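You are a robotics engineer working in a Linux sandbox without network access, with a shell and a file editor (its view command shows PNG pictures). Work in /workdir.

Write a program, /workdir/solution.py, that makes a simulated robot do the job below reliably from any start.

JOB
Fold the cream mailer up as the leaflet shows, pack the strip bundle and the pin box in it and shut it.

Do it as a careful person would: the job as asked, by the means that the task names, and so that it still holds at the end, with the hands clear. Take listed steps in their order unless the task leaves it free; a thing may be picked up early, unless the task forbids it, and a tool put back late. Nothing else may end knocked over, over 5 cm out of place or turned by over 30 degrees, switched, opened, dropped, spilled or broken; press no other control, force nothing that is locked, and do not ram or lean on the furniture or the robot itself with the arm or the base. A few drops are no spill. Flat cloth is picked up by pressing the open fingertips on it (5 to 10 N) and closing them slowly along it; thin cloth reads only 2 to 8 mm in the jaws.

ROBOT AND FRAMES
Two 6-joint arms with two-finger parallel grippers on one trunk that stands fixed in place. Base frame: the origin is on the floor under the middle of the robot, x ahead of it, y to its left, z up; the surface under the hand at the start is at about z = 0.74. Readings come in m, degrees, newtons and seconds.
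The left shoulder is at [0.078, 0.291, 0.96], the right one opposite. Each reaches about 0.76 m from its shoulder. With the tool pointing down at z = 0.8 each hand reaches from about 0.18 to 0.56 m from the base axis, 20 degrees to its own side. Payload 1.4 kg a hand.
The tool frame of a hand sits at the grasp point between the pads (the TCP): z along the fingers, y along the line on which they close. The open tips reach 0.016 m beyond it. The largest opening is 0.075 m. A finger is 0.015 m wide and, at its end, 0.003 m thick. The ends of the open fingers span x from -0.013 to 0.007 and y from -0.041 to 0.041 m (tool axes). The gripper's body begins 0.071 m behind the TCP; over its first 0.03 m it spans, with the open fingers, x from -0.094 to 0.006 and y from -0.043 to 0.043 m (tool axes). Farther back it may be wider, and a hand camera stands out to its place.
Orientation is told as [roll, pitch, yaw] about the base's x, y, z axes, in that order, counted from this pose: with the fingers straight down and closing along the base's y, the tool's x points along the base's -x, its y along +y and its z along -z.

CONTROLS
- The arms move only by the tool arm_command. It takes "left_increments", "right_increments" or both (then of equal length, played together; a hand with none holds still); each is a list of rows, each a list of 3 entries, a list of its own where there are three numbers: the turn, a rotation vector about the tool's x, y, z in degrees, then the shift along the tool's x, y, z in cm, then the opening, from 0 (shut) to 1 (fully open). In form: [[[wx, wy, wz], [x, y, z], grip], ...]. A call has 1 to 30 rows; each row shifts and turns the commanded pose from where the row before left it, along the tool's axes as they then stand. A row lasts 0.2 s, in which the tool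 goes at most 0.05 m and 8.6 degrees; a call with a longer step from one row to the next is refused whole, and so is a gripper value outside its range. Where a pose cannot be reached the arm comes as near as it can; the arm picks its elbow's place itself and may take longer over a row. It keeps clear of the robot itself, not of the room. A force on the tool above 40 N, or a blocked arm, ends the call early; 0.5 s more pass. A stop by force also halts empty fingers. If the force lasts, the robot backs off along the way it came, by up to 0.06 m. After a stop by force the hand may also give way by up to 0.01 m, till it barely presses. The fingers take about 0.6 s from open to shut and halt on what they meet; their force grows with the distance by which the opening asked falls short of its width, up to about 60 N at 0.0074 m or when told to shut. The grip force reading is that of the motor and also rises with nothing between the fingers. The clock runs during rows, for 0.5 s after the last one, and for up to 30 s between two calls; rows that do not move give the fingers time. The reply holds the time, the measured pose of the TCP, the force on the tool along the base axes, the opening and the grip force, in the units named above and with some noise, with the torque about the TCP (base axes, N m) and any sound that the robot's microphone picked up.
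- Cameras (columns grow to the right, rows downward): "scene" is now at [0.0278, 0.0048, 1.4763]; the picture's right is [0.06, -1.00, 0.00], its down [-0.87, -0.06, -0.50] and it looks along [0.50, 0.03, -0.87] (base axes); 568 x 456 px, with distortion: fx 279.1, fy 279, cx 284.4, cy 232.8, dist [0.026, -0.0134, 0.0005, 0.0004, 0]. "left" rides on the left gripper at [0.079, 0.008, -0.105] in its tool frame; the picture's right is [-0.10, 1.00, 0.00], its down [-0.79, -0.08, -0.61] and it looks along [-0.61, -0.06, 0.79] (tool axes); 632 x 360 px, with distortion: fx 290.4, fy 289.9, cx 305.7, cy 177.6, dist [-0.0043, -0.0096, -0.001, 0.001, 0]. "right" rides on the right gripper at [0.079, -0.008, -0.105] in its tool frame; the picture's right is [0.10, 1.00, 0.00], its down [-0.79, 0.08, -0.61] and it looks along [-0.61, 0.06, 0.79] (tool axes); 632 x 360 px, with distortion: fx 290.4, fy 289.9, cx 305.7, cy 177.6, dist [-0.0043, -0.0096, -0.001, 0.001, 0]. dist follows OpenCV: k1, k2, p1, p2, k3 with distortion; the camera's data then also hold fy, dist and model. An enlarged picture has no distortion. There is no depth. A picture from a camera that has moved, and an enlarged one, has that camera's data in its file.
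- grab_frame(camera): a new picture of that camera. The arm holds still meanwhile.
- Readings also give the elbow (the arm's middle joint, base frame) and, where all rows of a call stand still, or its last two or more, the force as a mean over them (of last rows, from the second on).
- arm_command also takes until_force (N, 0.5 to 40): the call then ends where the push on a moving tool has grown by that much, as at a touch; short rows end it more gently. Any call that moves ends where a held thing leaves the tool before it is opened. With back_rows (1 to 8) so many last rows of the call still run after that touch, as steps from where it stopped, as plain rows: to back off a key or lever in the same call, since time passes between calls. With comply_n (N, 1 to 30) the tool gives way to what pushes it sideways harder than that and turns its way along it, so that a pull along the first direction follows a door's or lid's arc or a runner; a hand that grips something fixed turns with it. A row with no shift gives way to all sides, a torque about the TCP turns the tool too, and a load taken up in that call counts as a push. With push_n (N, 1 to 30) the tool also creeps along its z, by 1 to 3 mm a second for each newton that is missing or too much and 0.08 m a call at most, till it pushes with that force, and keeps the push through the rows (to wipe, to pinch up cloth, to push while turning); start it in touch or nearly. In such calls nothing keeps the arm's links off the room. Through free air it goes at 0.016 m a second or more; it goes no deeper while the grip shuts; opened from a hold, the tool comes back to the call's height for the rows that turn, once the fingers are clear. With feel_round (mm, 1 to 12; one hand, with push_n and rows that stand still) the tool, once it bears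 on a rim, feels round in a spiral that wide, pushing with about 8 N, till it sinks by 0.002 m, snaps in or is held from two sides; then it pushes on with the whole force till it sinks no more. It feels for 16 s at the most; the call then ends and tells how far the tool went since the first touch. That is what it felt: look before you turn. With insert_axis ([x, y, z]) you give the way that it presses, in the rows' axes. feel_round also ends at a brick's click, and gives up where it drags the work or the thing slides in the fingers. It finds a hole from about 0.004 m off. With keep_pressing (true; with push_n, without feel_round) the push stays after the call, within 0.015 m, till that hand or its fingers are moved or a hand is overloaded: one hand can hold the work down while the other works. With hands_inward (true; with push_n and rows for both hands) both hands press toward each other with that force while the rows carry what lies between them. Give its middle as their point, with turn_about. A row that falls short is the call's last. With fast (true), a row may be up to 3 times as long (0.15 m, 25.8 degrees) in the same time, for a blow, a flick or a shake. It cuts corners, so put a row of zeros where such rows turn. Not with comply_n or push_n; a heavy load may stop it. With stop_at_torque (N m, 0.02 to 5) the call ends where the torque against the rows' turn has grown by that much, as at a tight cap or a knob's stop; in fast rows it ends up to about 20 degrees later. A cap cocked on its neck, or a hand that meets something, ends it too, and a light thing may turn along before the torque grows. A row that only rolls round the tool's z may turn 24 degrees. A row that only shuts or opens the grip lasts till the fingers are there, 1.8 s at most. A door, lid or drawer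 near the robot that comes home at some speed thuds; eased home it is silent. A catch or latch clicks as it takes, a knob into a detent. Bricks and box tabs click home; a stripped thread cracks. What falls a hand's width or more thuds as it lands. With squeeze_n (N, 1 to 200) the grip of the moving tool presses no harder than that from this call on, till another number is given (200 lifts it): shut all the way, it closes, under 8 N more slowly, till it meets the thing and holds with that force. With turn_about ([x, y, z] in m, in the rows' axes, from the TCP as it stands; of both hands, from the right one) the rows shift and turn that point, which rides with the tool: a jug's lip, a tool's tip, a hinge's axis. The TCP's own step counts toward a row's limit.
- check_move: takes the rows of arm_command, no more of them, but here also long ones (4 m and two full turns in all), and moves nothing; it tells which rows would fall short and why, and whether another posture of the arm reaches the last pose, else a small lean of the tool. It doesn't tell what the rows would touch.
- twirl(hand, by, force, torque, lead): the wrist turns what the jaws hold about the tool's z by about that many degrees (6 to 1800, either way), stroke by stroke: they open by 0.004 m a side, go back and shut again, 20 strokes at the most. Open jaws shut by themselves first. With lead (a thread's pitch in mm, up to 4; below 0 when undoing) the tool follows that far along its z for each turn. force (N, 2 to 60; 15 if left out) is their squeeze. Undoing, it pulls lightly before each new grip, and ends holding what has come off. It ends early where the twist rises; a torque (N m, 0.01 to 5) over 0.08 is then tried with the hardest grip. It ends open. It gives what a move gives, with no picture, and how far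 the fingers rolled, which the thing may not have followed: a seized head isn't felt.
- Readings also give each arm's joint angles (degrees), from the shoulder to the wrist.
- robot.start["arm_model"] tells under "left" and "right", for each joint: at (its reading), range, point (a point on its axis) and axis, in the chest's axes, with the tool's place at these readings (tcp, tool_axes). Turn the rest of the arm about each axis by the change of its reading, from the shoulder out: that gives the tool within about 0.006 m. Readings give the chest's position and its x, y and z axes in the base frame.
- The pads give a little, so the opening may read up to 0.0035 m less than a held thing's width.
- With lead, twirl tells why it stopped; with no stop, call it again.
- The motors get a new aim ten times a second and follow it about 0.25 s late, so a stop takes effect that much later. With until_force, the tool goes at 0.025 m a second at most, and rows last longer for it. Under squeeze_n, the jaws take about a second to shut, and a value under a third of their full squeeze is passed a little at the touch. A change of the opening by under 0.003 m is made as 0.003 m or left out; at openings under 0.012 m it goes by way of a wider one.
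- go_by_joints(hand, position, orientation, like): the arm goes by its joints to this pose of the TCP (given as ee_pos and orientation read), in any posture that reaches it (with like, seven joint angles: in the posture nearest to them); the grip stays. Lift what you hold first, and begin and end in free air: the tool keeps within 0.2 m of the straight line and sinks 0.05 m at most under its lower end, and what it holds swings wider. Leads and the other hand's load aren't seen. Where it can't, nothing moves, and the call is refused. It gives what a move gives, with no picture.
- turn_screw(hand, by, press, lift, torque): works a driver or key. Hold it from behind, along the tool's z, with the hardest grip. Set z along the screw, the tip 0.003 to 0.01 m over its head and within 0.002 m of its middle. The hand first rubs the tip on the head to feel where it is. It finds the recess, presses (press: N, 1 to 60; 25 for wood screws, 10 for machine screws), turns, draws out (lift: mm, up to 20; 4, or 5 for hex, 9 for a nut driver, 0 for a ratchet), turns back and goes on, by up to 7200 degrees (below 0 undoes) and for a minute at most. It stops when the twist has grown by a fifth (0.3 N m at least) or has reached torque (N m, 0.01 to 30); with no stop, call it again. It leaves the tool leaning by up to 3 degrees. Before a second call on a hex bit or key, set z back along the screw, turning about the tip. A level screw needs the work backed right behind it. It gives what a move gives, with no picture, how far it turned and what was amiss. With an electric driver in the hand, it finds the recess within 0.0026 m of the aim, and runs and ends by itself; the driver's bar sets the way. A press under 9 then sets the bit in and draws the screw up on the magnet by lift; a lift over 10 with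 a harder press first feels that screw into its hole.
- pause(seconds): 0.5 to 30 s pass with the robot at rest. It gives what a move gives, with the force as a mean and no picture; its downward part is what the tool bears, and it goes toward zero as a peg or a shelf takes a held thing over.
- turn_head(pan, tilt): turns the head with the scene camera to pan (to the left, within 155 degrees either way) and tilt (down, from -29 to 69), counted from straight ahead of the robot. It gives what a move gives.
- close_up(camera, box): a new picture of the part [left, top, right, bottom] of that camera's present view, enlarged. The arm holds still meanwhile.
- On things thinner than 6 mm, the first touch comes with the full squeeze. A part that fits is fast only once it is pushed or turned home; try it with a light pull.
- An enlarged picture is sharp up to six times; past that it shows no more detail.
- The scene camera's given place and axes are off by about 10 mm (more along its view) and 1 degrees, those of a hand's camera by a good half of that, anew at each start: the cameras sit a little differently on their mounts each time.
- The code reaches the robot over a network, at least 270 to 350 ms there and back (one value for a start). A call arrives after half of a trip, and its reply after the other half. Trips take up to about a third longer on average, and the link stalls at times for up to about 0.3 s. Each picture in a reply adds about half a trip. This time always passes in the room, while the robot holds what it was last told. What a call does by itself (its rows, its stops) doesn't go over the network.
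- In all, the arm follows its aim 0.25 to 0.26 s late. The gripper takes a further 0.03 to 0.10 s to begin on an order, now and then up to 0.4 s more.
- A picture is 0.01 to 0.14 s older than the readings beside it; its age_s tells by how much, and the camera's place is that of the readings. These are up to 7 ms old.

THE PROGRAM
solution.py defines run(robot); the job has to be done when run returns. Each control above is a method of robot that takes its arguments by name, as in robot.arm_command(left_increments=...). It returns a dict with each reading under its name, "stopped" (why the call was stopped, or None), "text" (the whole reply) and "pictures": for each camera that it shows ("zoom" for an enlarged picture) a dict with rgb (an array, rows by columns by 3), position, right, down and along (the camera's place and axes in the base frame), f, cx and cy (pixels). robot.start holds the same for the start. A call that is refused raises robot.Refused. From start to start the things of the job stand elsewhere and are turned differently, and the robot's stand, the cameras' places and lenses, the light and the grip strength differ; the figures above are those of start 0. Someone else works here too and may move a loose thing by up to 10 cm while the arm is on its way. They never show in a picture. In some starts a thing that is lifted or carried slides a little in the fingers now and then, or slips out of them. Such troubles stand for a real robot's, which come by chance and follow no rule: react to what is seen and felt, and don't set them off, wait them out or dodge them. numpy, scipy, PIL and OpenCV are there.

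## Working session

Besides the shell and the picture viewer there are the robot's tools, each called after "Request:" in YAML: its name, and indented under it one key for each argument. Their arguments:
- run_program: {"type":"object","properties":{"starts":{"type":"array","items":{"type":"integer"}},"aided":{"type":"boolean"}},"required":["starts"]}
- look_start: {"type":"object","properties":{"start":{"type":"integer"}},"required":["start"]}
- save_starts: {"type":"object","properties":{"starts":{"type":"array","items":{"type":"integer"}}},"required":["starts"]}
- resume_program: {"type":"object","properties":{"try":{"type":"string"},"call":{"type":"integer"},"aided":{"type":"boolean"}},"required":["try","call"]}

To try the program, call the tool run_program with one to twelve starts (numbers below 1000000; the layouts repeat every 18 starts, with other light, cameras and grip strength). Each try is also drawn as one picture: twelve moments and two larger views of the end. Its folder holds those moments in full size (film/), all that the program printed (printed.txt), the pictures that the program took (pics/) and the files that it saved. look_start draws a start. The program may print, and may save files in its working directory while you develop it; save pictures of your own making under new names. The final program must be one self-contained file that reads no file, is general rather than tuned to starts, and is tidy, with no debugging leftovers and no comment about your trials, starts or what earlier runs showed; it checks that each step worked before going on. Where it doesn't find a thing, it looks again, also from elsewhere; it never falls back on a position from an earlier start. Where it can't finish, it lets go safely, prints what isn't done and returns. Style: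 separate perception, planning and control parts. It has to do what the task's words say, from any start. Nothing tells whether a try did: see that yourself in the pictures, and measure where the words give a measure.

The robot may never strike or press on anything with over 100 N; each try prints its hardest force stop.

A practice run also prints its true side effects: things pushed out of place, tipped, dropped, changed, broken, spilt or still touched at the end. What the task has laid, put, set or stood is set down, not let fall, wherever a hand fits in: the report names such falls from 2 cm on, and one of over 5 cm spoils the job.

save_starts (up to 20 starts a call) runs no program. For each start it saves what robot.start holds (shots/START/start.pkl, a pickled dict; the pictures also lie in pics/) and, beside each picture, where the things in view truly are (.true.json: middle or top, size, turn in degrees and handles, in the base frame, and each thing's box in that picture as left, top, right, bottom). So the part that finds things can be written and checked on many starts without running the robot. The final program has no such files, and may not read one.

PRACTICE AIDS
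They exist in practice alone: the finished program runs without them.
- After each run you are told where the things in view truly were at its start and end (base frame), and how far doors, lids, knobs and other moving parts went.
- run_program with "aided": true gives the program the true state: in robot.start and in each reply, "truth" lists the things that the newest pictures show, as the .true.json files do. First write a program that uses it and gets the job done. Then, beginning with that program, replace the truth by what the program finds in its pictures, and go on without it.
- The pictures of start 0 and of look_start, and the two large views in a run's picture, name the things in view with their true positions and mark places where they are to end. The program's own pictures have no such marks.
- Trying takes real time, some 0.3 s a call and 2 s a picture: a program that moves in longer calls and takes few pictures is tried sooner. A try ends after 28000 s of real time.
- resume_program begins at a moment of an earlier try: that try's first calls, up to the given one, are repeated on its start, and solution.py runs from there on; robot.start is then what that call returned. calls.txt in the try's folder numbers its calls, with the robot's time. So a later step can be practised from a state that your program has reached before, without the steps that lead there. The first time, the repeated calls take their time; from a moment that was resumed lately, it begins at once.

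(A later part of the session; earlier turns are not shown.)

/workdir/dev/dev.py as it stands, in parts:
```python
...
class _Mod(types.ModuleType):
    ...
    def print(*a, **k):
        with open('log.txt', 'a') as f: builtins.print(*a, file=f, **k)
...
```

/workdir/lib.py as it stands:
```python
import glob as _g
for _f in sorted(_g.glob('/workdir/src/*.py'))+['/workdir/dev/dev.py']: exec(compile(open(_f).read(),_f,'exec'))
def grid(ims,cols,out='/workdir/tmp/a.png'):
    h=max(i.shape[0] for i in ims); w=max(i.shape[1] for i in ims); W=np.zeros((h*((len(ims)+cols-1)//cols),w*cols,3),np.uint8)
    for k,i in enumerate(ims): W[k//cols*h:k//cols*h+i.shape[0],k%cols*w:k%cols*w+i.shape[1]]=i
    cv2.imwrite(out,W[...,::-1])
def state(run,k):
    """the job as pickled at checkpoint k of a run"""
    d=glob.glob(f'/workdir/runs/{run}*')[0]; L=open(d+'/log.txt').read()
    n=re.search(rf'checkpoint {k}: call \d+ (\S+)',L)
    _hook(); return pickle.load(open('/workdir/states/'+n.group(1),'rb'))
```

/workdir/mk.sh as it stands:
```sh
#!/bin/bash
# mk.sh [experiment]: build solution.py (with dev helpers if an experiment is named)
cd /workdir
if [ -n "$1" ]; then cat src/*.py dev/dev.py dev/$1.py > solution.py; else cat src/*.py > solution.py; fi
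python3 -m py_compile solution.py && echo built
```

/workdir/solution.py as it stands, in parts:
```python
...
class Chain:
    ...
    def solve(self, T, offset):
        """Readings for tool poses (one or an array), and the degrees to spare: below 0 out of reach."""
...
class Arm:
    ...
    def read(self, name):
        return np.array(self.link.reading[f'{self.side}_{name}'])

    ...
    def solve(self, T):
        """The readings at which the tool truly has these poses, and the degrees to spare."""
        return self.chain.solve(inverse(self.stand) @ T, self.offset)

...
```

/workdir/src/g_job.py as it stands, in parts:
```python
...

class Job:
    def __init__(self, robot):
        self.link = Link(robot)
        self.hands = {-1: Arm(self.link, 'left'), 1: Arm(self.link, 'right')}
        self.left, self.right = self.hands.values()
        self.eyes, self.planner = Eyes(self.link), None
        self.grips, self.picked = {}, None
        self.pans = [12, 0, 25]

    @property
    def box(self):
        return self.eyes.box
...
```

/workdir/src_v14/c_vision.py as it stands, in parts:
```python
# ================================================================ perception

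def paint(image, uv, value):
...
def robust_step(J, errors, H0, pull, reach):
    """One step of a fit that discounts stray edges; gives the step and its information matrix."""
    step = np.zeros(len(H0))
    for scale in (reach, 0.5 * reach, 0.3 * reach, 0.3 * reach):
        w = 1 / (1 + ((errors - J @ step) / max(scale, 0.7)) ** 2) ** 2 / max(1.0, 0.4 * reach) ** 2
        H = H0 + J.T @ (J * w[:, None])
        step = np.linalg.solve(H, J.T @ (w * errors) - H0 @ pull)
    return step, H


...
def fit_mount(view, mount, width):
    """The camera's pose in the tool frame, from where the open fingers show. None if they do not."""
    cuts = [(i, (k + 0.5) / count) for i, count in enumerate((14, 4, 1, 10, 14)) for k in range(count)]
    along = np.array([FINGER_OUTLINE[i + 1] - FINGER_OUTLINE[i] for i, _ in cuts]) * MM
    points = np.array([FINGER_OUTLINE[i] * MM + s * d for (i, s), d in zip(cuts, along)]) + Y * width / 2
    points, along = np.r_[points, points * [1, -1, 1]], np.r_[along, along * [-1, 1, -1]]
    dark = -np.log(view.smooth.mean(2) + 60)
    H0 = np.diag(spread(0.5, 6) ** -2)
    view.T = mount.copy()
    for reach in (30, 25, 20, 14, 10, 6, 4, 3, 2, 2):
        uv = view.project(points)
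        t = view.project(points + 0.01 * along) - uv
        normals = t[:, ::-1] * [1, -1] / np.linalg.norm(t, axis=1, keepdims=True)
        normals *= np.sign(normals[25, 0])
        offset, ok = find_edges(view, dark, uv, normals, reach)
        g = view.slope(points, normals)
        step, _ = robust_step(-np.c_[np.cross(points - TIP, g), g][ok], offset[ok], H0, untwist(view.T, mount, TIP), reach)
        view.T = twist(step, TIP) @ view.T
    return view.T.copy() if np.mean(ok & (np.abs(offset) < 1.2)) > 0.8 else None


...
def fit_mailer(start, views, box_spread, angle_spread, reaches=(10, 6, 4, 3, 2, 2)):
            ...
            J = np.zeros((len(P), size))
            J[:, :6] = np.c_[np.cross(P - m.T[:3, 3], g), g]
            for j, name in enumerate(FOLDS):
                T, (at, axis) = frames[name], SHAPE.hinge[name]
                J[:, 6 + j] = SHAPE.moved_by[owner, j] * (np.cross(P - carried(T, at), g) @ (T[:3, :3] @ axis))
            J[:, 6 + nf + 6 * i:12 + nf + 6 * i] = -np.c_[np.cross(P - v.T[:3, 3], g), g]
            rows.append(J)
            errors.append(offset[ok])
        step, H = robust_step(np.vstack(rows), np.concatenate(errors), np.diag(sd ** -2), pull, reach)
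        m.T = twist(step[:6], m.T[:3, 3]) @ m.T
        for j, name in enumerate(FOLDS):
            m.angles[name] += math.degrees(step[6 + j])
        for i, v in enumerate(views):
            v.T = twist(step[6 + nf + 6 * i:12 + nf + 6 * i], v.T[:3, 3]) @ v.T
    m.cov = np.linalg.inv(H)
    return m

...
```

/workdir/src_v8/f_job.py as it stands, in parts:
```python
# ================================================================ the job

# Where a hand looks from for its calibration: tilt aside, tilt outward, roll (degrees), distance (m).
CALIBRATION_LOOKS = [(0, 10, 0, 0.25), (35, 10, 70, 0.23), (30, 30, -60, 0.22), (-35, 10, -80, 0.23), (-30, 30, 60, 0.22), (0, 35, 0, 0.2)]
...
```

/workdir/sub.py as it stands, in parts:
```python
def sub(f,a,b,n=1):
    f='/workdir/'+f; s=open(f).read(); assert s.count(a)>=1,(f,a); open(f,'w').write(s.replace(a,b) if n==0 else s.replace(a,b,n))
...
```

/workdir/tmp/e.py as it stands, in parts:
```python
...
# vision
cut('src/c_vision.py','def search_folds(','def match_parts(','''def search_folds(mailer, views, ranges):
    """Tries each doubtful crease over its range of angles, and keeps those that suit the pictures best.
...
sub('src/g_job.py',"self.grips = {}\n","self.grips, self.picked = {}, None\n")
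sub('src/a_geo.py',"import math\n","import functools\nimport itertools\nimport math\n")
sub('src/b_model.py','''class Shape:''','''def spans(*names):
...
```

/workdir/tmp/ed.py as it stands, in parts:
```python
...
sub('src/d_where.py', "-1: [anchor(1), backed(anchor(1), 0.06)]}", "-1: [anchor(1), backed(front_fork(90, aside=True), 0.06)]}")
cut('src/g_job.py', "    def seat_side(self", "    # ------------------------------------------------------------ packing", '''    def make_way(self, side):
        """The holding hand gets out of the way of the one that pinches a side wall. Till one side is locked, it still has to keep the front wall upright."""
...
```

```bash
cd /workdir && cat src/d_plan.py src/d_where.py src/f_eyes.py
```

```text
# ================================================================ planning: stops and free ways
OPEN = 0.075

# One stop on a hand's way: tool pose, opening, and the force it is to exert at a point of the tool.
Stop = namedtuple('Stop', 'T width push at', defaults=(np.zeros(3), TIP))


def line(a, b, step=0.02, degrees=6.0, least=1):
    """The stops from one stop (left out) to another."""
    count = math.ceil(max(least, np.linalg.norm(b.T[:3, 3] - a.T[:3, 3]) / step, angle_between(a.T, b.T) / degrees))
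    shares = np.arange(1, count + 1) / count
    return [Stop(between(a.T, b.T, s), a.width + s * (b.width - a.width), a.push + s * (b.push - a.push), b.at) for s in shares]


def through(stops, step=0.02, degrees=6.0):
    """The stops along straight lines through some stops, the first left out."""
    return [stop for a, b in zip(stops, stops[1:]) for stop in line(a, b, step, degrees)]


def moved(stop, by):
    return stop._replace(T=shifted(stop.T, by), push=np.zeros(3))


def backed(stop, distance):
    """The stop drawn back along the fingers."""
    return moved(stop, -stop.T[:3, 2] * distance)


def placed(T, stops):
    """Stops given in a frame, in the base frame."""
    return [Stop(T @ stop.T, stop.width, T[:3, :3] @ stop.push, stop.at) for stop in stops]


def tool_axes(along, camera):
    """The tool's turn with the fingers along one direction and the camera's side toward another."""
    z = unit(along)
    x = unit(camera - z * (camera @ z))
    return np.c_[x, np.cross(z, x), z]


def tool_at(R, place, point=TIP):
    """The tool pose that puts a point of the tool at a place."""
    return pose(R, place - R @ point)


def upright(toward):
    """The fingers straight down, with the camera's side toward a direction."""
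    return tool_axes(-Z, toward * [1, 1, 0])


def hand_balls(width):
    """The gripper as balls (x, y, z, radius) in the tool frame."""
    half = width / 2 / MM
    rings = [(13, (-6, 3), 1.5, 4), (3, (-14, -6, 2), 2.5, 5), (-10, (-24, -12, 0), 4, 7), (-27, (-36, -19, -2), 8, 10),
             (-48, (-68, -47, -26, -6), 12, 14)]
    balls = [(x, side * (half + y), z, r) for z, xs, y, r in rings for x in xs for side in (1, -1)]
    balls += [(x, y * max(33, half + 10), -77, 19) for x in (-81, -56, -32, -7) for y in (-1, -0.33, 0.33, 1)]
    balls += [(-44, 0, z, 38) for z in (-115, -145, -175)] + [(85, 0, -115, 23), (52, 0, -123, 14), (22, 0, -123, 14)]
    return np.array(balls) * MM


class Room:
    """What an arm has to keep clear of: the mailer, its surroundings, the table, the other arm and the robot's own stand."""

    def __init__(self, mailer, around, other):
        self.tree, self.around, self.other = cKDTree(mailer.cloud()), around, other.balls(other.wanted, other.width)[0]

    def gaps(self, arm, postures, width):
        balls = arm.balls(postures, width)
        centres, radii = balls[..., :3], balls[..., 3]
        to_other = (cdist(centres.reshape(-1, 3), self.other[:, :3]) - self.other[:, 3]).min(1).reshape(radii.shape)
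        gaps = np.array([self.tree.query(centres, distance_upper_bound=0.12)[0] - HALF, self.around.clearance(centres),
                         centres[..., 2] - TABLE, to_other - 0.005]) - radii
        return np.minimum(gaps.min((0, 2)), arm.off_stand(balls[:, :-4]))

    def route(self, arm, goal, width):
        """Postures that lead to a goal posture with nothing touched on the way, and with as wide a margin as may be."""
        rng = np.random.default_rng(0)
        for margin in (0.015, 0.012, 0.008, 0.004, 0.002):
            way = self.search(arm, [arm.wanted, goal], width, margin, rng)
            if way is not None:
                return way
        raise Trouble(f'no free way for the {arm.side} arm')

    def search(self, arm, ends, width, margin, rng):
        """The shortest way between two postures through a scatter of others; near its ends it may be as tight as they are. None if there is none."""
        need = min(margin, self.gaps(arm, np.array(ends), width).min() - (0.018 - margin))
        poses = []
        for T in arm.pose_at(np.array(ends)):
            down = upright(arm.base - T[:3, 3])
            poses += [shifted(T, Z * h - T[:3, 2] * back) for h, back in ((0.04, 0), (0.1, 0), (0.18, 0), (0, 0.05), (0.06, 0.08))]
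            poses += [pose(R, np.r_[T[:2, 3], z]) for R in (down, between(T, pose(down, Z), 0.5)[:3, :3]) for z in (0.93, 1.03)]
            poses += [twist(rng.normal(size=6) * spread(20, 60), T[:3, 3]) @ shifted(T, 0.1 * Z) for _ in range(15)]
        laden, (a, b) = len(arm.load) > 0, arm.pose_at(np.array(ends))[:, :3, 3]
        for s in np.linspace(0.2, 0.8, 20 * laden):    # a load is carried low, by the shortest way
            poses.append(pose(arm.pose_at(ends[0] + s * (ends[1] - ends[0]))[:3, :3], a + s * (b - a) + rng.normal((0, 0, 0.015), 0.015)))
        postures, spare = arm.solve(np.array(poses))
        postures = postures[spare > 3]
        nodes = np.vstack([ends, postures[self.gaps(arm, postures, width) > margin]]) if len(postures) else np.array(ends)
        tips = arm.pose_at(nodes)[:, :3, 3]
        steps = np.maximum(cdist(tips, tips) / 0.012, cdist(nodes, nodes, 'chebyshev') / 2.5)
        cost, clear = steps + 6 + laden * cdist(tips, tips) / 0.002, set()
        while True:
            lengths, before = shortest_path(cost, indices=0, return_predecessors=True)
            if np.isinf(lengths[1]):
                return None
            way = [1]
            while way[0]:
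                way.insert(0, before[way[0]])
            for a, b in set(zip(way, way[1:])) - clear:
                shares = np.linspace(0, 1, int(steps[a, b]) + 3)[:, None]
                near_end = np.minimum(np.where(a == 0, shares, 9), np.where(b == 1, 1 - shares, 9))[:, 0] * steps[a, b]
                if np.all(self.gaps(arm, nodes[a] + shares * (nodes[b] - nodes[a]), width) > np.minimum(margin, need + 0.002 * near_end)):
                    clear.add((a, b))
                else:
                    cost[a, b] = np.inf
            if set(zip(way, way[1:])) <= clear:
                return nodes[way[1:]]


# ================================================================ planning: where the mailer is worked on, and its way there
FLOOR = block((-93, 93), (-56, 56), (0,))

# A piece of work: the mailer's best spot (x, y, yaw) and how little that matters, its creases, the points of it
# that have to lie on the table, the hands' stops ({side: stops}), and points in the room that it has to keep off.
Work = namedtuple('Work', 'wish slack angles bearing stops shun', defaults=(None,))


def finished(*sides):
    return {**LOCKED, **{sided(name, side): angle for name, angle in ROLLED.items() for side in sides}}


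def course(rows, side):
    return mirrored([side_stop(*row) for row in rows], side)


def sweep_stops(flap, side):
    way, stops = flap_sweep(LOCKED, flap, side, 0, 158)
    return way + stops[::6] + stops[-1:]


def anchor(side):
    """The other hand's grip while a side is worked on."""
    return front_fork(90) if side > 0 else side_pinch()


def wall_work():
    pinches = [wall_pinch(wall, tilt, 0.065, 0, 0.065) for wall in WALL_PINCHES for tilt in (-3, 30, 58)]
    return Work((0.45, 0.2, -12), (0.04, 0.05, 8), {}, np.r_[FLOOR, [mm(-112, 50)]], {-1: pinches + [lid_reach(25, 0.068), lid_fork(48)]})


def bend_work():
    return Work((0.44, 0.2, -12), (0.04, 0.05, 8), {'front': 45, 'back': 48}, FLOOR, {-1: [lid_fork(back) for back in (48, 90, 135, 156)]})


def front_work():
    forks = [lid_fork(90), lid_fork(90, out=0.07), backed(front_reach(45, 55), 0.06), front_reach(45, 55), front_fork(90)]
    return Work((0.44, 0.2, -15), (0.04, 0.05, 20), {'front': 45, 'back': 88}, FLOOR, {-1: forks})


def ear_work(side):
    stops = sweep_stops('ear_b', side) + sweep_stops('ear_f', side) + course(SHOVEL + SIDE_UP[:2], side)
    if side > 0:
        return Work((0.385, 0.25, -80), (0.01, 0.015, 2), LOCKED, FLOOR, {1: stops + [wing_push(66, 0.012), wing_push(95)], -1: [tipped(anchor(1), 1, 3)]})
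    return Work((0.415, 0.2, -95), (0.01, 0.015, 2), finished(1), FLOOR, {-1: stops, 1: [anchor(-1)]})


def roll_work(side):
    stops = course(SIDE_UP[2:] + SIDE_OVER + SIDE_AGAIN[:2], side) + mirrored([side_pinch(), backed(side_pinch(), 0.065), side_pinch(rock=16)], side)
    if side > 0:
        return Work((0.385, 0.24, -80), (0.01, 0.015, 2), {**LOCKED, 'outer+': 45}, FLOOR, {1: stops, -1: [anchor(1), backed(front_fork(90, aside=True), 0.06)]})
    return Work((0.415, 0.2, -95), (0.01, 0.015, 2), {**finished(1), 'outer-': 45}, FLOOR, {-1: stops, 1: [anchor(-1)]})


def pack_work(picks):
    """Packing items that are picked up so ({name: (pose, tilt)})."""
    stops = [packed(name, tilt, height) for name, (_, tilt) in picks.items() for height in (0, OVER_WALL + 0.005)]
    hands = np.vstack([carried(shifted(T @ item_grip(tilt), Z * h), hand_balls(OPEN)[:, :3]) for T, tilt in picks.values() for h in (0, 0.06)])
    return Work((0.385, 0.145, -98), (0.02, 0.03, 4), finished(1, -1), FLOOR, {1: stops, -1: mirrored([side_pinch()], -1)}, cKDTree(hands))


def lid_work():
    forks = lambda side: [tuck_fork(side, 0, 48), backed(tuck_fork(side, 0, 48), 0.045)]
    right = forks(1) + [tuck_fork(1, 0, 0), backed(tuck_fork(1, 0, 0), 0.045), tuck_fork(1, -13, 105)] + sweep_stops('wing', 1)
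    shutting = lid_down(0, 48)[::2] + [lid_press(*row) for row in LID_HOME[::2]]
    left = forks(-1) + sweep_stops('wing', -1) + shutting + mirrored([side_pinch()], -1)
    return Work((0.42, 0.2, -100), (0.01, 0.015, 2), finished(1, -1), FLOOR, {1: right, -1: left})


def resting(spots):
    """The mailer's poses for spots on the table (x, y, yaw)."""
    return standing_at(*np.moveaxis(spots, -1, 0), TABLE + HALF)


def lookouts(arm, thing, room, count, scatter=0.0):
    """Tool poses, as unlike each other as may be, from which a hand's camera looks at a thing, or at points scattered round it."""
    out = unit((thing - arm.base) * [1, 1, 0])
    draws = np.random.default_rng(0).uniform((-40, -20, -85, 0.19, -scatter, -scatter), (40, 45, 85, 0.27, scatter, scatter), (800, 6))
    R = turn(out, draws[:, 0]) @ turn(np.cross(Z, out), -draws[:, 1]) @ turn(Z, draws[:, 2]) @ upright(-out)
    sight = R @ arm.mount[:3, 2]
    T = tool_at(R, thing + draws[:, 4:] @ np.eye(3)[:2] - sight * draws[:, 3:4], arm.mount[:3, 3])
    q, spare = arm.solve(T)
    good = np.flatnonzero((spare > 8) & (sight[:, 2] < -0.55) & (room.gaps(arm, q, OPEN) > 0.035))
    chosen = list(good[np.argsort(sight[good, 2] - draws[good, 3] + 0.002 * np.abs(draws[good, 2]))[:1]])
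    while 0 < len(chosen) < min(count, len(good)):
        chosen.append(good[cdist(q[good] * [1, 1, 1, 1, 1, 0.5], q[chosen] * [1, 1, 1, 1, 1, 0.5]).min(1).argmax()])
    return T[chosen[:1] + sorted(chosen[1:], key=lambda k: q[k, 5])]


class Planner:
    """Finds places for the mailer where the arms reach and nothing is in the way, and ways to slide it there."""

    def __init__(self, arms, around):
        self.arms, self.around = arms, around

    def strain(self, work):
        """A function that tells for an array of spots how far the margins of a work fall short there."""
        points = np.vstack(Mailer(np.eye(4), work.angles).slabs())[::2]

        def at(spots):
            T = resting(spots)
            cloud = carried(T, points)
            margins = [self.around.clearance(cloud).min(-1) / MM, (cloud[..., 0].min(-1) - 0.13) / MM,
                       (carried(T, work.bearing)[..., 0].min(-1) - self.around.front) / MM + 5]
            if work.shun:
                margins.append(work.shun.query(cloud, distance_upper_bound=0.04)[0].min(-1) / MM - 16)
            for side, stops in work.stops.items():
                margins.append(self.arms[side].leeway(T[..., None, :, :] @ np.array([stop.T for stop in stops]), self.around).min(-1) + 4)
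            return np.sum(np.maximum(0, 12 - np.array(margins)) ** 2, 0)
        return at

    def cost(self, work):
        strain = self.strain(work)
        return lambda spots: strain(spots) + np.sum(((spots - work.wish) / work.slack) ** 2, -1)

    def place(self, work):
        """The best pose for a work, and its cost."""
        cost = self.cost(work)
        spot = least(cost, work.wish, np.minimum(np.multiply(work.slack, 4), (0.07, 0.1, 20)))
        return resting(spot), cost(spot)

    def better_place(self, work, T, margin):
        """The best pose for a work. None if a pose that the mailer has is as good, within a margin."""
        best, cost = self.place(work)
        if apart(T, best) > 0.008 and self.cost(work)(spot_of(T)) > cost + margin:
            return best

    def way(self, mailer, goal, stops, step=0.012):
        """Poses that take the mailer from where it is to a goal by the least strained way, with the hands at these stops ({side: stops})."""
        ends = np.array([spot_of(mailer.T), spot_of(goal)])
        ends[1, 2] = ends[0, 2] + wrapped(ends[1, 2] - ends[0, 2])
        cell, room, metric = np.array((0.012, 0.012, 4)), np.array((0.08, 0.14, 16)), (1, 1, 0.0026)
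        grid = lattice(*[np.arange(*limits) for limits in zip(ends.min(0) - room, ends.max(0) + room, cell)])
        strain = self.strain(Work(None, None, mailer.angles, FLOOR[:1] * 0, stops))
        spots, toll = grid.reshape(-1, 3), np.ravel([strain(plane) for plane in grid]) + 40
        tree = cKDTree(spots / cell)
        a, b = tree.query_pairs(1.8, output_type='ndarray').T
        links = csr_matrix(((toll[a] + toll[b]) * np.linalg.norm((spots[a] - spots[b]) * metric, axis=1), (a, b)), (len(spots),) * 2)
        first, last = tree.query(ends / cell)[1]
        onward, way = shortest_path(links, directed=False, indices=last, return_predecessors=True)[1], [first]
        while way[-1] != last:
            way.append(onward[way[-1]])
        way = np.vstack([ends[0], spots[way[1:-1]], ends[1]])
        for _ in range(3):
            way[1:-1] = (way[:-2] + way[1:-1] + way[2:]) / 3
        gone = np.r_[0, np.cumsum(np.linalg.norm(np.diff(way, axis=0) * metric, axis=1))]
        marks = np.linspace(0, gone[-1], 2 + int(gone[-1] / step))
        return resting(np.stack([np.interp(marks, gone, values) for values in way.T], -1))

    def front_steepness(self, mailer):
        """How steep the left hand has to be at least to get at the front wall."""
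        def merit(steepness):
            stop = front_reach(mailer.angles['front'], steepness)
            return min(8, self.arms[-1].leeway(mailer.T @ np.array([stop.T, backed(stop, 0.06).T]), self.around).min()) - 0.01 * steepness
        return max((0, 55, 60, 65, 70, 75, 80), key=merit)

    def pick(self, item):
        """The item's pose, seen from the end that the right hand best comes from, and the tool's tilt; the more tilt, the farther it reaches."""
        def merit(choice):
            T = choice[0] @ item_grip(choice[1])
            spare = self.arms[1].leeway(np.array([T, shifted(T, Z * OVER_WALL)]), self.around, low=False).min()
            return 8 * min(spare - 8, 0) + 0.1 * min(spare, 40) + choice[1]
        return max(((item @ pose(turn(Z, end), 0), tilt) for end in (0, 180) for tilt in (34, 26, 18, 10, 0)), key=merit)

    def slide_grip(self, mailer, way):
        """Where the left hand's fingertips best stand to slide the blank along a way: on a flat panel that has to shift more than to turn."""
        cloud, hand = Mailer(np.eye(4), mailer.angles).cloud(), hand_balls(OPEN)
        raised = cKDTree(np.r_[cloud[cloud[:, 2] > 0.012], [Z]])

        def merit(choice):
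            grip, radius = choice
            T = way @ grip.T
            over_table = (carried(T, [Y * 0.04, -Y * 0.04])[..., 0].min() - self.around.front) / MM
            spare = min(self.arms[-1].leeway(np.r_[T, [shifted(T[0], 0.04 * Z)]], self.around, width=OPEN).min(), over_table,
                        (raised.query(carried(grip.T, hand[:, :3]))[0] - hand[:, 3]).min() / MM)
            twisting = radius * MM * math.radians(angle_between(T[0], T[-1])) / (np.linalg.norm(T[0, :3, 3] - T[-1, :3, 3]) + 0.01)
            return min(spare - 6, 0) + 0.01 * min(spare, 30) - 3 * twisting
        return max(((sliding(x, y, spin + end), radius) for x, y, spin, radius in SLIDING_PANELS for end in (0, 180, -30, 30, 150, 210)), key=merit)[0]


class Eyes:
    """The cameras, and what they have shown of the mailer, the items and their surroundings."""

    def __init__(self, link):
        self.link, self.tints, self.items = link, {}, {}
        self.head = self.box = self.around = None

    def masked(self, view, camera):
        for arm in self.link.arms:
            if arm.side != camera:
                view.hide_balls(arm.balls(arm.angles(), arm.width)[0])
        if camera not in self.tints:
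            self.tints[camera] = view.table_tint(self.box.slabs() if self.box else ())
        return view.weigh(self.tints[camera])

    def from_head(self, about, radius=0.22):
        """An enlarged picture of the space round a point from the head's camera."""
        half = self.head.f[0] * radius / self.head.local(about)[2]
        middle = np.clip(self.head.project(about), half, self.head.size - half)
        view = View(self.link.call('close_up', camera='scene', box=np.r_[middle - half, middle + half].astype(int).tolist())['pictures']['zoom'])
        view.T, view.spread = self.head.T @ inverse(self.head.told) @ view.told, spread(0.1, 2.5)
        return self.masked(view, 'scene')

    def from_hand(self, arm):
        """A picture from a hand's camera, placed by the arm's calibration, with the hand itself masked."""
        view = View(self.link.call('grab_frame', camera=arm.side)['pictures'][arm.side])
        view.T = arm.pose() @ arm.mount
        view.hide([carried(arm.pose(), part) for part in hand_parts(float(arm.read('width')))[:9]])
        return self.masked(view, arm.side)

    def survey(self, pan):
        """Finds the flat blank, puts the head's camera right by it, and maps what stands round it."""
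        self.link.call('turn_head', pan=pan, tilt=60)
        self.head = self.masked(View(self.link.call('grab_frame', camera='scene')['pictures']['scene']), 'scene')
        box = find_mailer(Mailer(resting(np.array([0.42, 0.15, 0]))), self.head, 0.3, 180)
        view = self.from_head(box.at(0, 60), 0.28)
        view.spread = spread(1, 10)
        box = fit_mailer(box, [view], spread((1e-3, 1e-3, 5), (30, 30, 1e-3)), {}, (20, 14, 10, 6, 4, 3, 2, 2))
        if box.borne_out() < 0.7 or box.support[0][0] < 100:
            raise Trouble('the mailer is not to be seen')
        self.box, self.head.T = box, view.T @ inverse(view.told) @ self.head.told
        self.items = {name: find_item(name, self.head, standing_at(0.4, -0.15, 0, ON_TRAY), 0.3) for name in ITEMS}
        if any(T is None for T in self.items.values()):
            raise Trouble('a thing to pack is not to be seen')
        self.around = Surroundings(self.head, box, self.items.values())

    def look(self, arm=None, ranges=None):
        """Brings the mailer's place, and the creases with a range of angles given, up to date. Tells how far it had moved."""
        before, ranges = self.box, ranges or {}
        views = [self.from_head(before.at(0, 40, 50))] + ([self.from_hand(arm)] if arm else [])
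        best, merit = refit(before, views, ranges), lambda box: box.support[0][0] - 0.4 * box.support[0][1]
        if best.borne_out() < 0.6:
            best = max(best, refit(find_mailer(before, views[0], 0.13, 60), views, ranges), key=merit)
        if best.borne_out() < 0.45:
            found = find_mailer(before, self.from_head(before.at(0, 40), 0.5), 0.3, 90)
            best = max(best, refit(found, [self.from_head(found.at(0, 40, 50))], ranges), key=merit)
        if best.borne_out() < 0.35:
            raise Trouble('the mailer is not to be made out')
        self.box = best
        return apart(before.T, best.T)

    def find(self, name, arm=None):
        """Where an item lies: by a hand's camera if one is given and shows it, else by the head's, near its last place or anywhere. None if none does."""
        last = self.items[name]
        pictures = [lambda: self.from_head(last[:3, 3]), lambda: self.from_head(np.array([0.4, 0, TABLE]), 0.5)]
        for take, reach in zip(([lambda: self.from_hand(arm)] + pictures)[arm is None:], (0.06, 0.15, 0.5)[arm is None:]):
            view = take()
            view.hide([slab for panel, slab in zip(NAMES, self.box.slabs()) if panel in ('front', 'outer+', 'outer-')])
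            T = find_item(name, view, last, reach)
            if T is not None:
                T[2, 3] = ON_TRAY if self.around.to_low[self.around.cells(T[:3, 3])] < 0 else ON_TABLE
                T[:3, 3] = view.on_plane(view.project(T[:3, 3] * [1, 1, 0] + Z * last[2, 3]), T[2, 3])
                self.items[name] = T
                return T

    def measure_mount(self, arm):
        """Puts a hand's camera right by where its open fingers show."""
        mount = fit_mount(View(self.link.call('grab_frame', camera=arm.side)['pictures'][arm.side]), arm.mount, float(arm.read('width')))
        arm.mount = arm.mount if mount is None else mount

    def sight(self, arm, rough):
        """Where a hand's camera truly is, told from its picture of the flat blank. None if that does not show well."""
        view, rng = self.from_hand(arm), np.random.default_rng(1)
        told = view.T.copy()
        view.spread = spread(4, 20) if rough else spread(1.5, 6)
        starts = [twist(rng.normal(size=6) * spread(2.5, 4), told[:3, 3]) @ told for _ in range(6)]
        for view.T in [told, self.box.T @ inverse(find_mailer(self.box, view, 0.05, 9).T) @ told] + starts:
            if fit_mailer(self.box, [view], np.full(6, 1e-6), {}, (40, 30, 20, 14, 10, 6, 4, 3, 2, 2)[0 if rough else 2:]).borne_out() > 0.7:
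                return view.T
```

```bash
cd /workdir && grep -n -i "click" tmp/dry.py; wc tmp/dry.py
```

```text
15:    def __init__(s): s.arms=[]; s.n=0; s.clicks=0; s.t=0; s.reading={}; s.gap=(9,None); s.spare=(99,[])
18:        s.n+=1; s.clicks+=2*(o.get("squeeze_n")==20)
  66  265 3838 tmp/dry.py
```

```bash
cd /workdir && sed -i 's/o.get("squeeze_n")==20/o.get("squeeze_n")==4/' tmp/dry.py && (OMP_NUM_THREADS=1 python3 tmp/dry.py 'range(0,9)' '[0]' > tmp/d0.txt 2>&1 & OMP_NUM_THREADS=1 python3 tmp/dry.py 'range(9,18)' '[0]' > tmp/d1.txt 2>&1; wait); cat tmp/d0.txt tmp/d1.txt | cut -c1-200 | head -70
./mk.sh; python3 - <<'EOF'
import ast, re, collections
src=open('/workdir/solution.py').read(); t=ast.parse(src)
names=collections.Counter(re.findall(r'[A-Za-z_][A-Za-z_0-9]*',src))
for n in ast.walk(t):
    if isinstance(n,(ast.FunctionDef,ast.ClassDef)) and names[n.name]<2: print('unused def',n.name)
    if isinstance(n,ast.Name) and isinstance(n.ctx,ast.Store) and names[n.id]<2: print('unused var',n.id)
    if isinstance(n,ast.Attribute) and isinstance(n.ctx,ast.Store) and names[n.attr]<2: print('unused attr',n.attr)
    if isinstance(n,ast.arg) and names[n.arg]<2: print('unused arg',n.arg)
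    if isinstance(n,ast.alias) and names[n.name.split('.')[-1]]<2 and not n.asname: print('unused import',n.name)
print(max(map(len,src.split('\n'))), len(src.split('\n')))
EOF
python3 -m pyflakes solution.py 2>&1 | head; grep -n "\.cov\b\|self.marks\|\.marks" solution.py dev/dev.py | cut -c1-150
```

```text
0 0 ok calls 172 t 710 | gap -4 fold_flap/play/[0.54 0.4  0.82 0.02]32 | spare 3 lay_blank
1 0 ok calls 171 t 707 | gap 8 fold_back/play/stand | spare 7 fold_back
2 0 ok calls 176 t 720 | gap 6 approach/go/stand | spare 9 shut_lid
3 0 ok calls 162 t 659 | gap 20 fold_flap/play/[0.55 0.46 0.88 0.04]52 | spare 7 fold_tuck
4 0 ok calls 175 t 727 | gap -10 lay_blank/[ 0.34 -0.02  0.77  0.01]22 | spare 3 fold_ears/fold_flap
5 0 ok calls 161 t 652 | gap -28 fold_back/play/[0.36 0.05 0.76 0.02]42 | spare -4 roll_side/shovel
6 0 ok calls 178 t 738 | gap -11 fold_flap/play/[0.59 0.39 0.82 0.02]30 | spare 7 shut_lid
7 0 ok calls 167 t 683 | gap 1 lay_blank/stand | spare 7 fold_tuck
8 0 ok calls 169 t 699 | gap -30 fold_back/play/[0.32 0.03 0.76 0.02]42 | spare 3 fold_ears/fold_flap
9 0 ok calls 162 t 659 | gap 7 approach/go/stand | spare 8 shut_lid
10 0 ok calls 166 t 672 | gap 3 fold_back/play/stand | spare 7 shut_lid
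11 0 ok calls 161 t 652 | gap 13 stand_back/go/[ 0.44 -0.06  0.8   0.02]49 | spare 6 shut_lid
12 0 ok calls 172 t 691 | gap -16 fold_back/play/[0.35 0.   0.77 0.02]38 | spare 6 roll_side/shovel
13 0 ok calls 166 t 670 | gap -13 fold_flap/play/[0.52 0.41 0.88 0.04]52 | spare 10 shut_lid
14 0 ok calls 172 t 697 | gap -9 fold_flap/play/[0.55 0.46 0.88 0.04]52 | spare 4 roll_side/shovel
15 0 ok calls 182 t 762 | gap -11 lay_blank/[ 0.3  -0.07  0.77  0.01]22 | spare 7 shut_lid
16 0 ok calls 165 t 667 | gap -5 fold_back/play/[0.34 0.03 0.78 0.02]34 | spare 2 roll_side/shovel
17 0 ok calls 168 t 678 | gap -48 fold_back/play/[0.32 0.02 0.76 0.02]42 | spare -5 roll_side/shovel
built
unused attr cov
169 2079
python3.13: No module named pyflakes
solution.py:552:    m.cov = np.linalg.inv(H)
solution.py:658:        self.marks = marks & (x > self.front + 0.01)
solution.py:659:        closed = ndimage.binary_fill_holes(ndimage.binary_closing(self.marks, iterations=4))
```

```bash
cd /workdir && python3 - <<'EOF'
from sub import *
sub('src/c_vision.py', '''    m.cov = np.linalg.inv(H)
''', '')
sub('src/c_vision.py', '''step, H = robust_step(''', '''step = robust_step(''')
sub('src/c_vision.py', '''step, _ = robust_step(''', '''step = robust_step(''')
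sub('src/c_vision.py', '''    """One step of a fit that discounts stray edges; gives the step and its information matrix."""''', '''    """One step of a fit that discounts stray edges."""''')
sub('src/c_vision.py', '''        H = H0 + J.T @ (J * w[:, None])
        step = np.linalg.solve(H, J.T @ (w * errors) - H0 @ pull)
    return step, H
''', '''        step = np.linalg.solve(H0 + J.T @ (J * w[:, None]), J.T @ (w * errors) - H0 @ pull)
    return step
''')
sub('src/c_vision.py', '''        self.marks = marks & (x > self.front + 0.01)
        closed = ndimage.binary_fill_holes(ndimage.binary_closing(self.marks, iterations=4))
''', '''        closed = ndimage.binary_fill_holes(ndimage.binary_closing(marks & (x > self.front + 0.01), iterations=4))
''')
s=open('src/a_geo.py').read()
open('src/a_geo.py','w').write('''"""Folds a flat mailer up, packs a strip bundle and a pin box in it, and shuts it.

Perception fits a hinged model of the blank to the cameras' pictures. Planning lays each fold out in the mailer's own
frame and finds places and ways for it that the arms reach. Control moves the soft arms along them. The job, at the
end of the file, takes the leaflet's steps in their order, checks each one and tries it again where it has not worked.

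The mailer's frame: the origin in the middle of its floor, x toward its right wall, y toward its lid, z up.
"""
'''+s)
sub('src/f_eyes.py', 'class Eyes:', '''# ================================================================ perception: keeping track of things

class Eyes:''')
sub('src/c_vision.py', '# ================================================================ perception\n', '# ================================================================ perception: what a picture shows\n')
s=open('src/g_job.py').read()
open('src/g_job.py','w').write('# ================================================================ the job\n\n'+s)
sub('src/g_job.py', '''class Job:
    def __init__''', '''class Job:
    """The leaflet's steps, and the moves and checks that each is made of."""

    def __init__''')
EOF
./mk.sh && grep -n "robust_step\|\.marks" solution.py tmp/dry.py dev/dev.py lib.py | cut -c1-120; grep -n -B3 -A2 "^# =====" solution.py | cut -c1-110 | head -90
```

```text
built
solution.py:434:def robust_step(J, errors, H0, pull, reach):
solution.py:464:        step = robust_step(-np.c_[np.cross(points - TIP, g), g][ok], offset[ok], H0, untwist(view.T, mou
solution.py:553:        step = robust_step(np.vstack(rows), np.concatenate(errors), np.diag(sd ** -2), pull, reach)
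30-    """A step cannot be carried on as planned."""
31-
32-
33:# ================================================================ geometry
34-
35-def mm(x, y, z=0.0):
--
163-    return best
164-
165-
166:# ================================================================ the mailer
167-TABLE = 0.74
168-HALF = 0.0015   # half the board's thickness
--
312-    return max(0.0, 0.62 * degrees - 8)
313-
314-
315:# ================================================================ perception: what a picture shows
316-
317-def paint(image, uv, value):
--
684-        return np.min([np.where(above > 0, np.hypot(np.maximum(beside, 0), above), beside) for beside, abo
685-
686-
687:# ================================================================ planning: stops and free ways
688-OPEN = 0.075
689-
--
804-                return nodes[way[1:]]
805-
806-
807:# ================================================================ planning: the folds, in the mailer's fr
808-FRONT_CREASE, BACK_CREASE = mm(0, -56.5), mm(0, 56.5)
809-
--
1023-    return Stop(shifted(T @ item_grip(tilt), Z * height - Y * min(height / 2, 0.004)), width, push)
1024-
1025-
1026:# ================================================================ planning: where the mailer is worked o
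1027-FLOOR = block((-93, 93), (-56, 56), (0,))
1028-
--
1203-        return max(((sliding(x, y, spin + end), radius) for x, y, spin, radius in SLIDING_PANELS for end 
1204-
1205-
1206:# ================================================================ control
1207-
1208-JOINTS = [0, 1, 3, 4, 5, 6]                                # the readings that belong to real joints
--
1442-        apply(least_squares(misfit, np.zeros(12), loss='soft_l1', f_scale=3).x)
1443-
1444-
1445:# ================================================================ perception: keeping track of things
1446-
1447-class Eyes:
--
1535-                return view.T
1536-
1537-
1538:# ================================================================ the job
1539-
1540-# What the opening reads (m) with a thing in the jaws.
```

```bash
cd /workdir && mv src/f_eyes.py src/c_watch.py && ./mk.sh && grep -n "^# =====" solution.py | cut -c1-130 && python3 -c "import runpy; runpy.run_path('solution.py')" && rm -rf src_v14 && cp -r src src_v14
```

```text
built
33:# ================================================================ geometry
166:# ================================================================ the mailer
315:# ================================================================ perception: what a picture shows
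687:# ================================================================ perception: keeping track of things
780:# ================================================================ planning: stops and free ways
900:# ================================================================ planning: the folds, in the mailer's frame
1119:# ================================================================ planning: where the mailer is worked on, and its way there
1299:# ================================================================ control
1538:# ================================================================ the job
```

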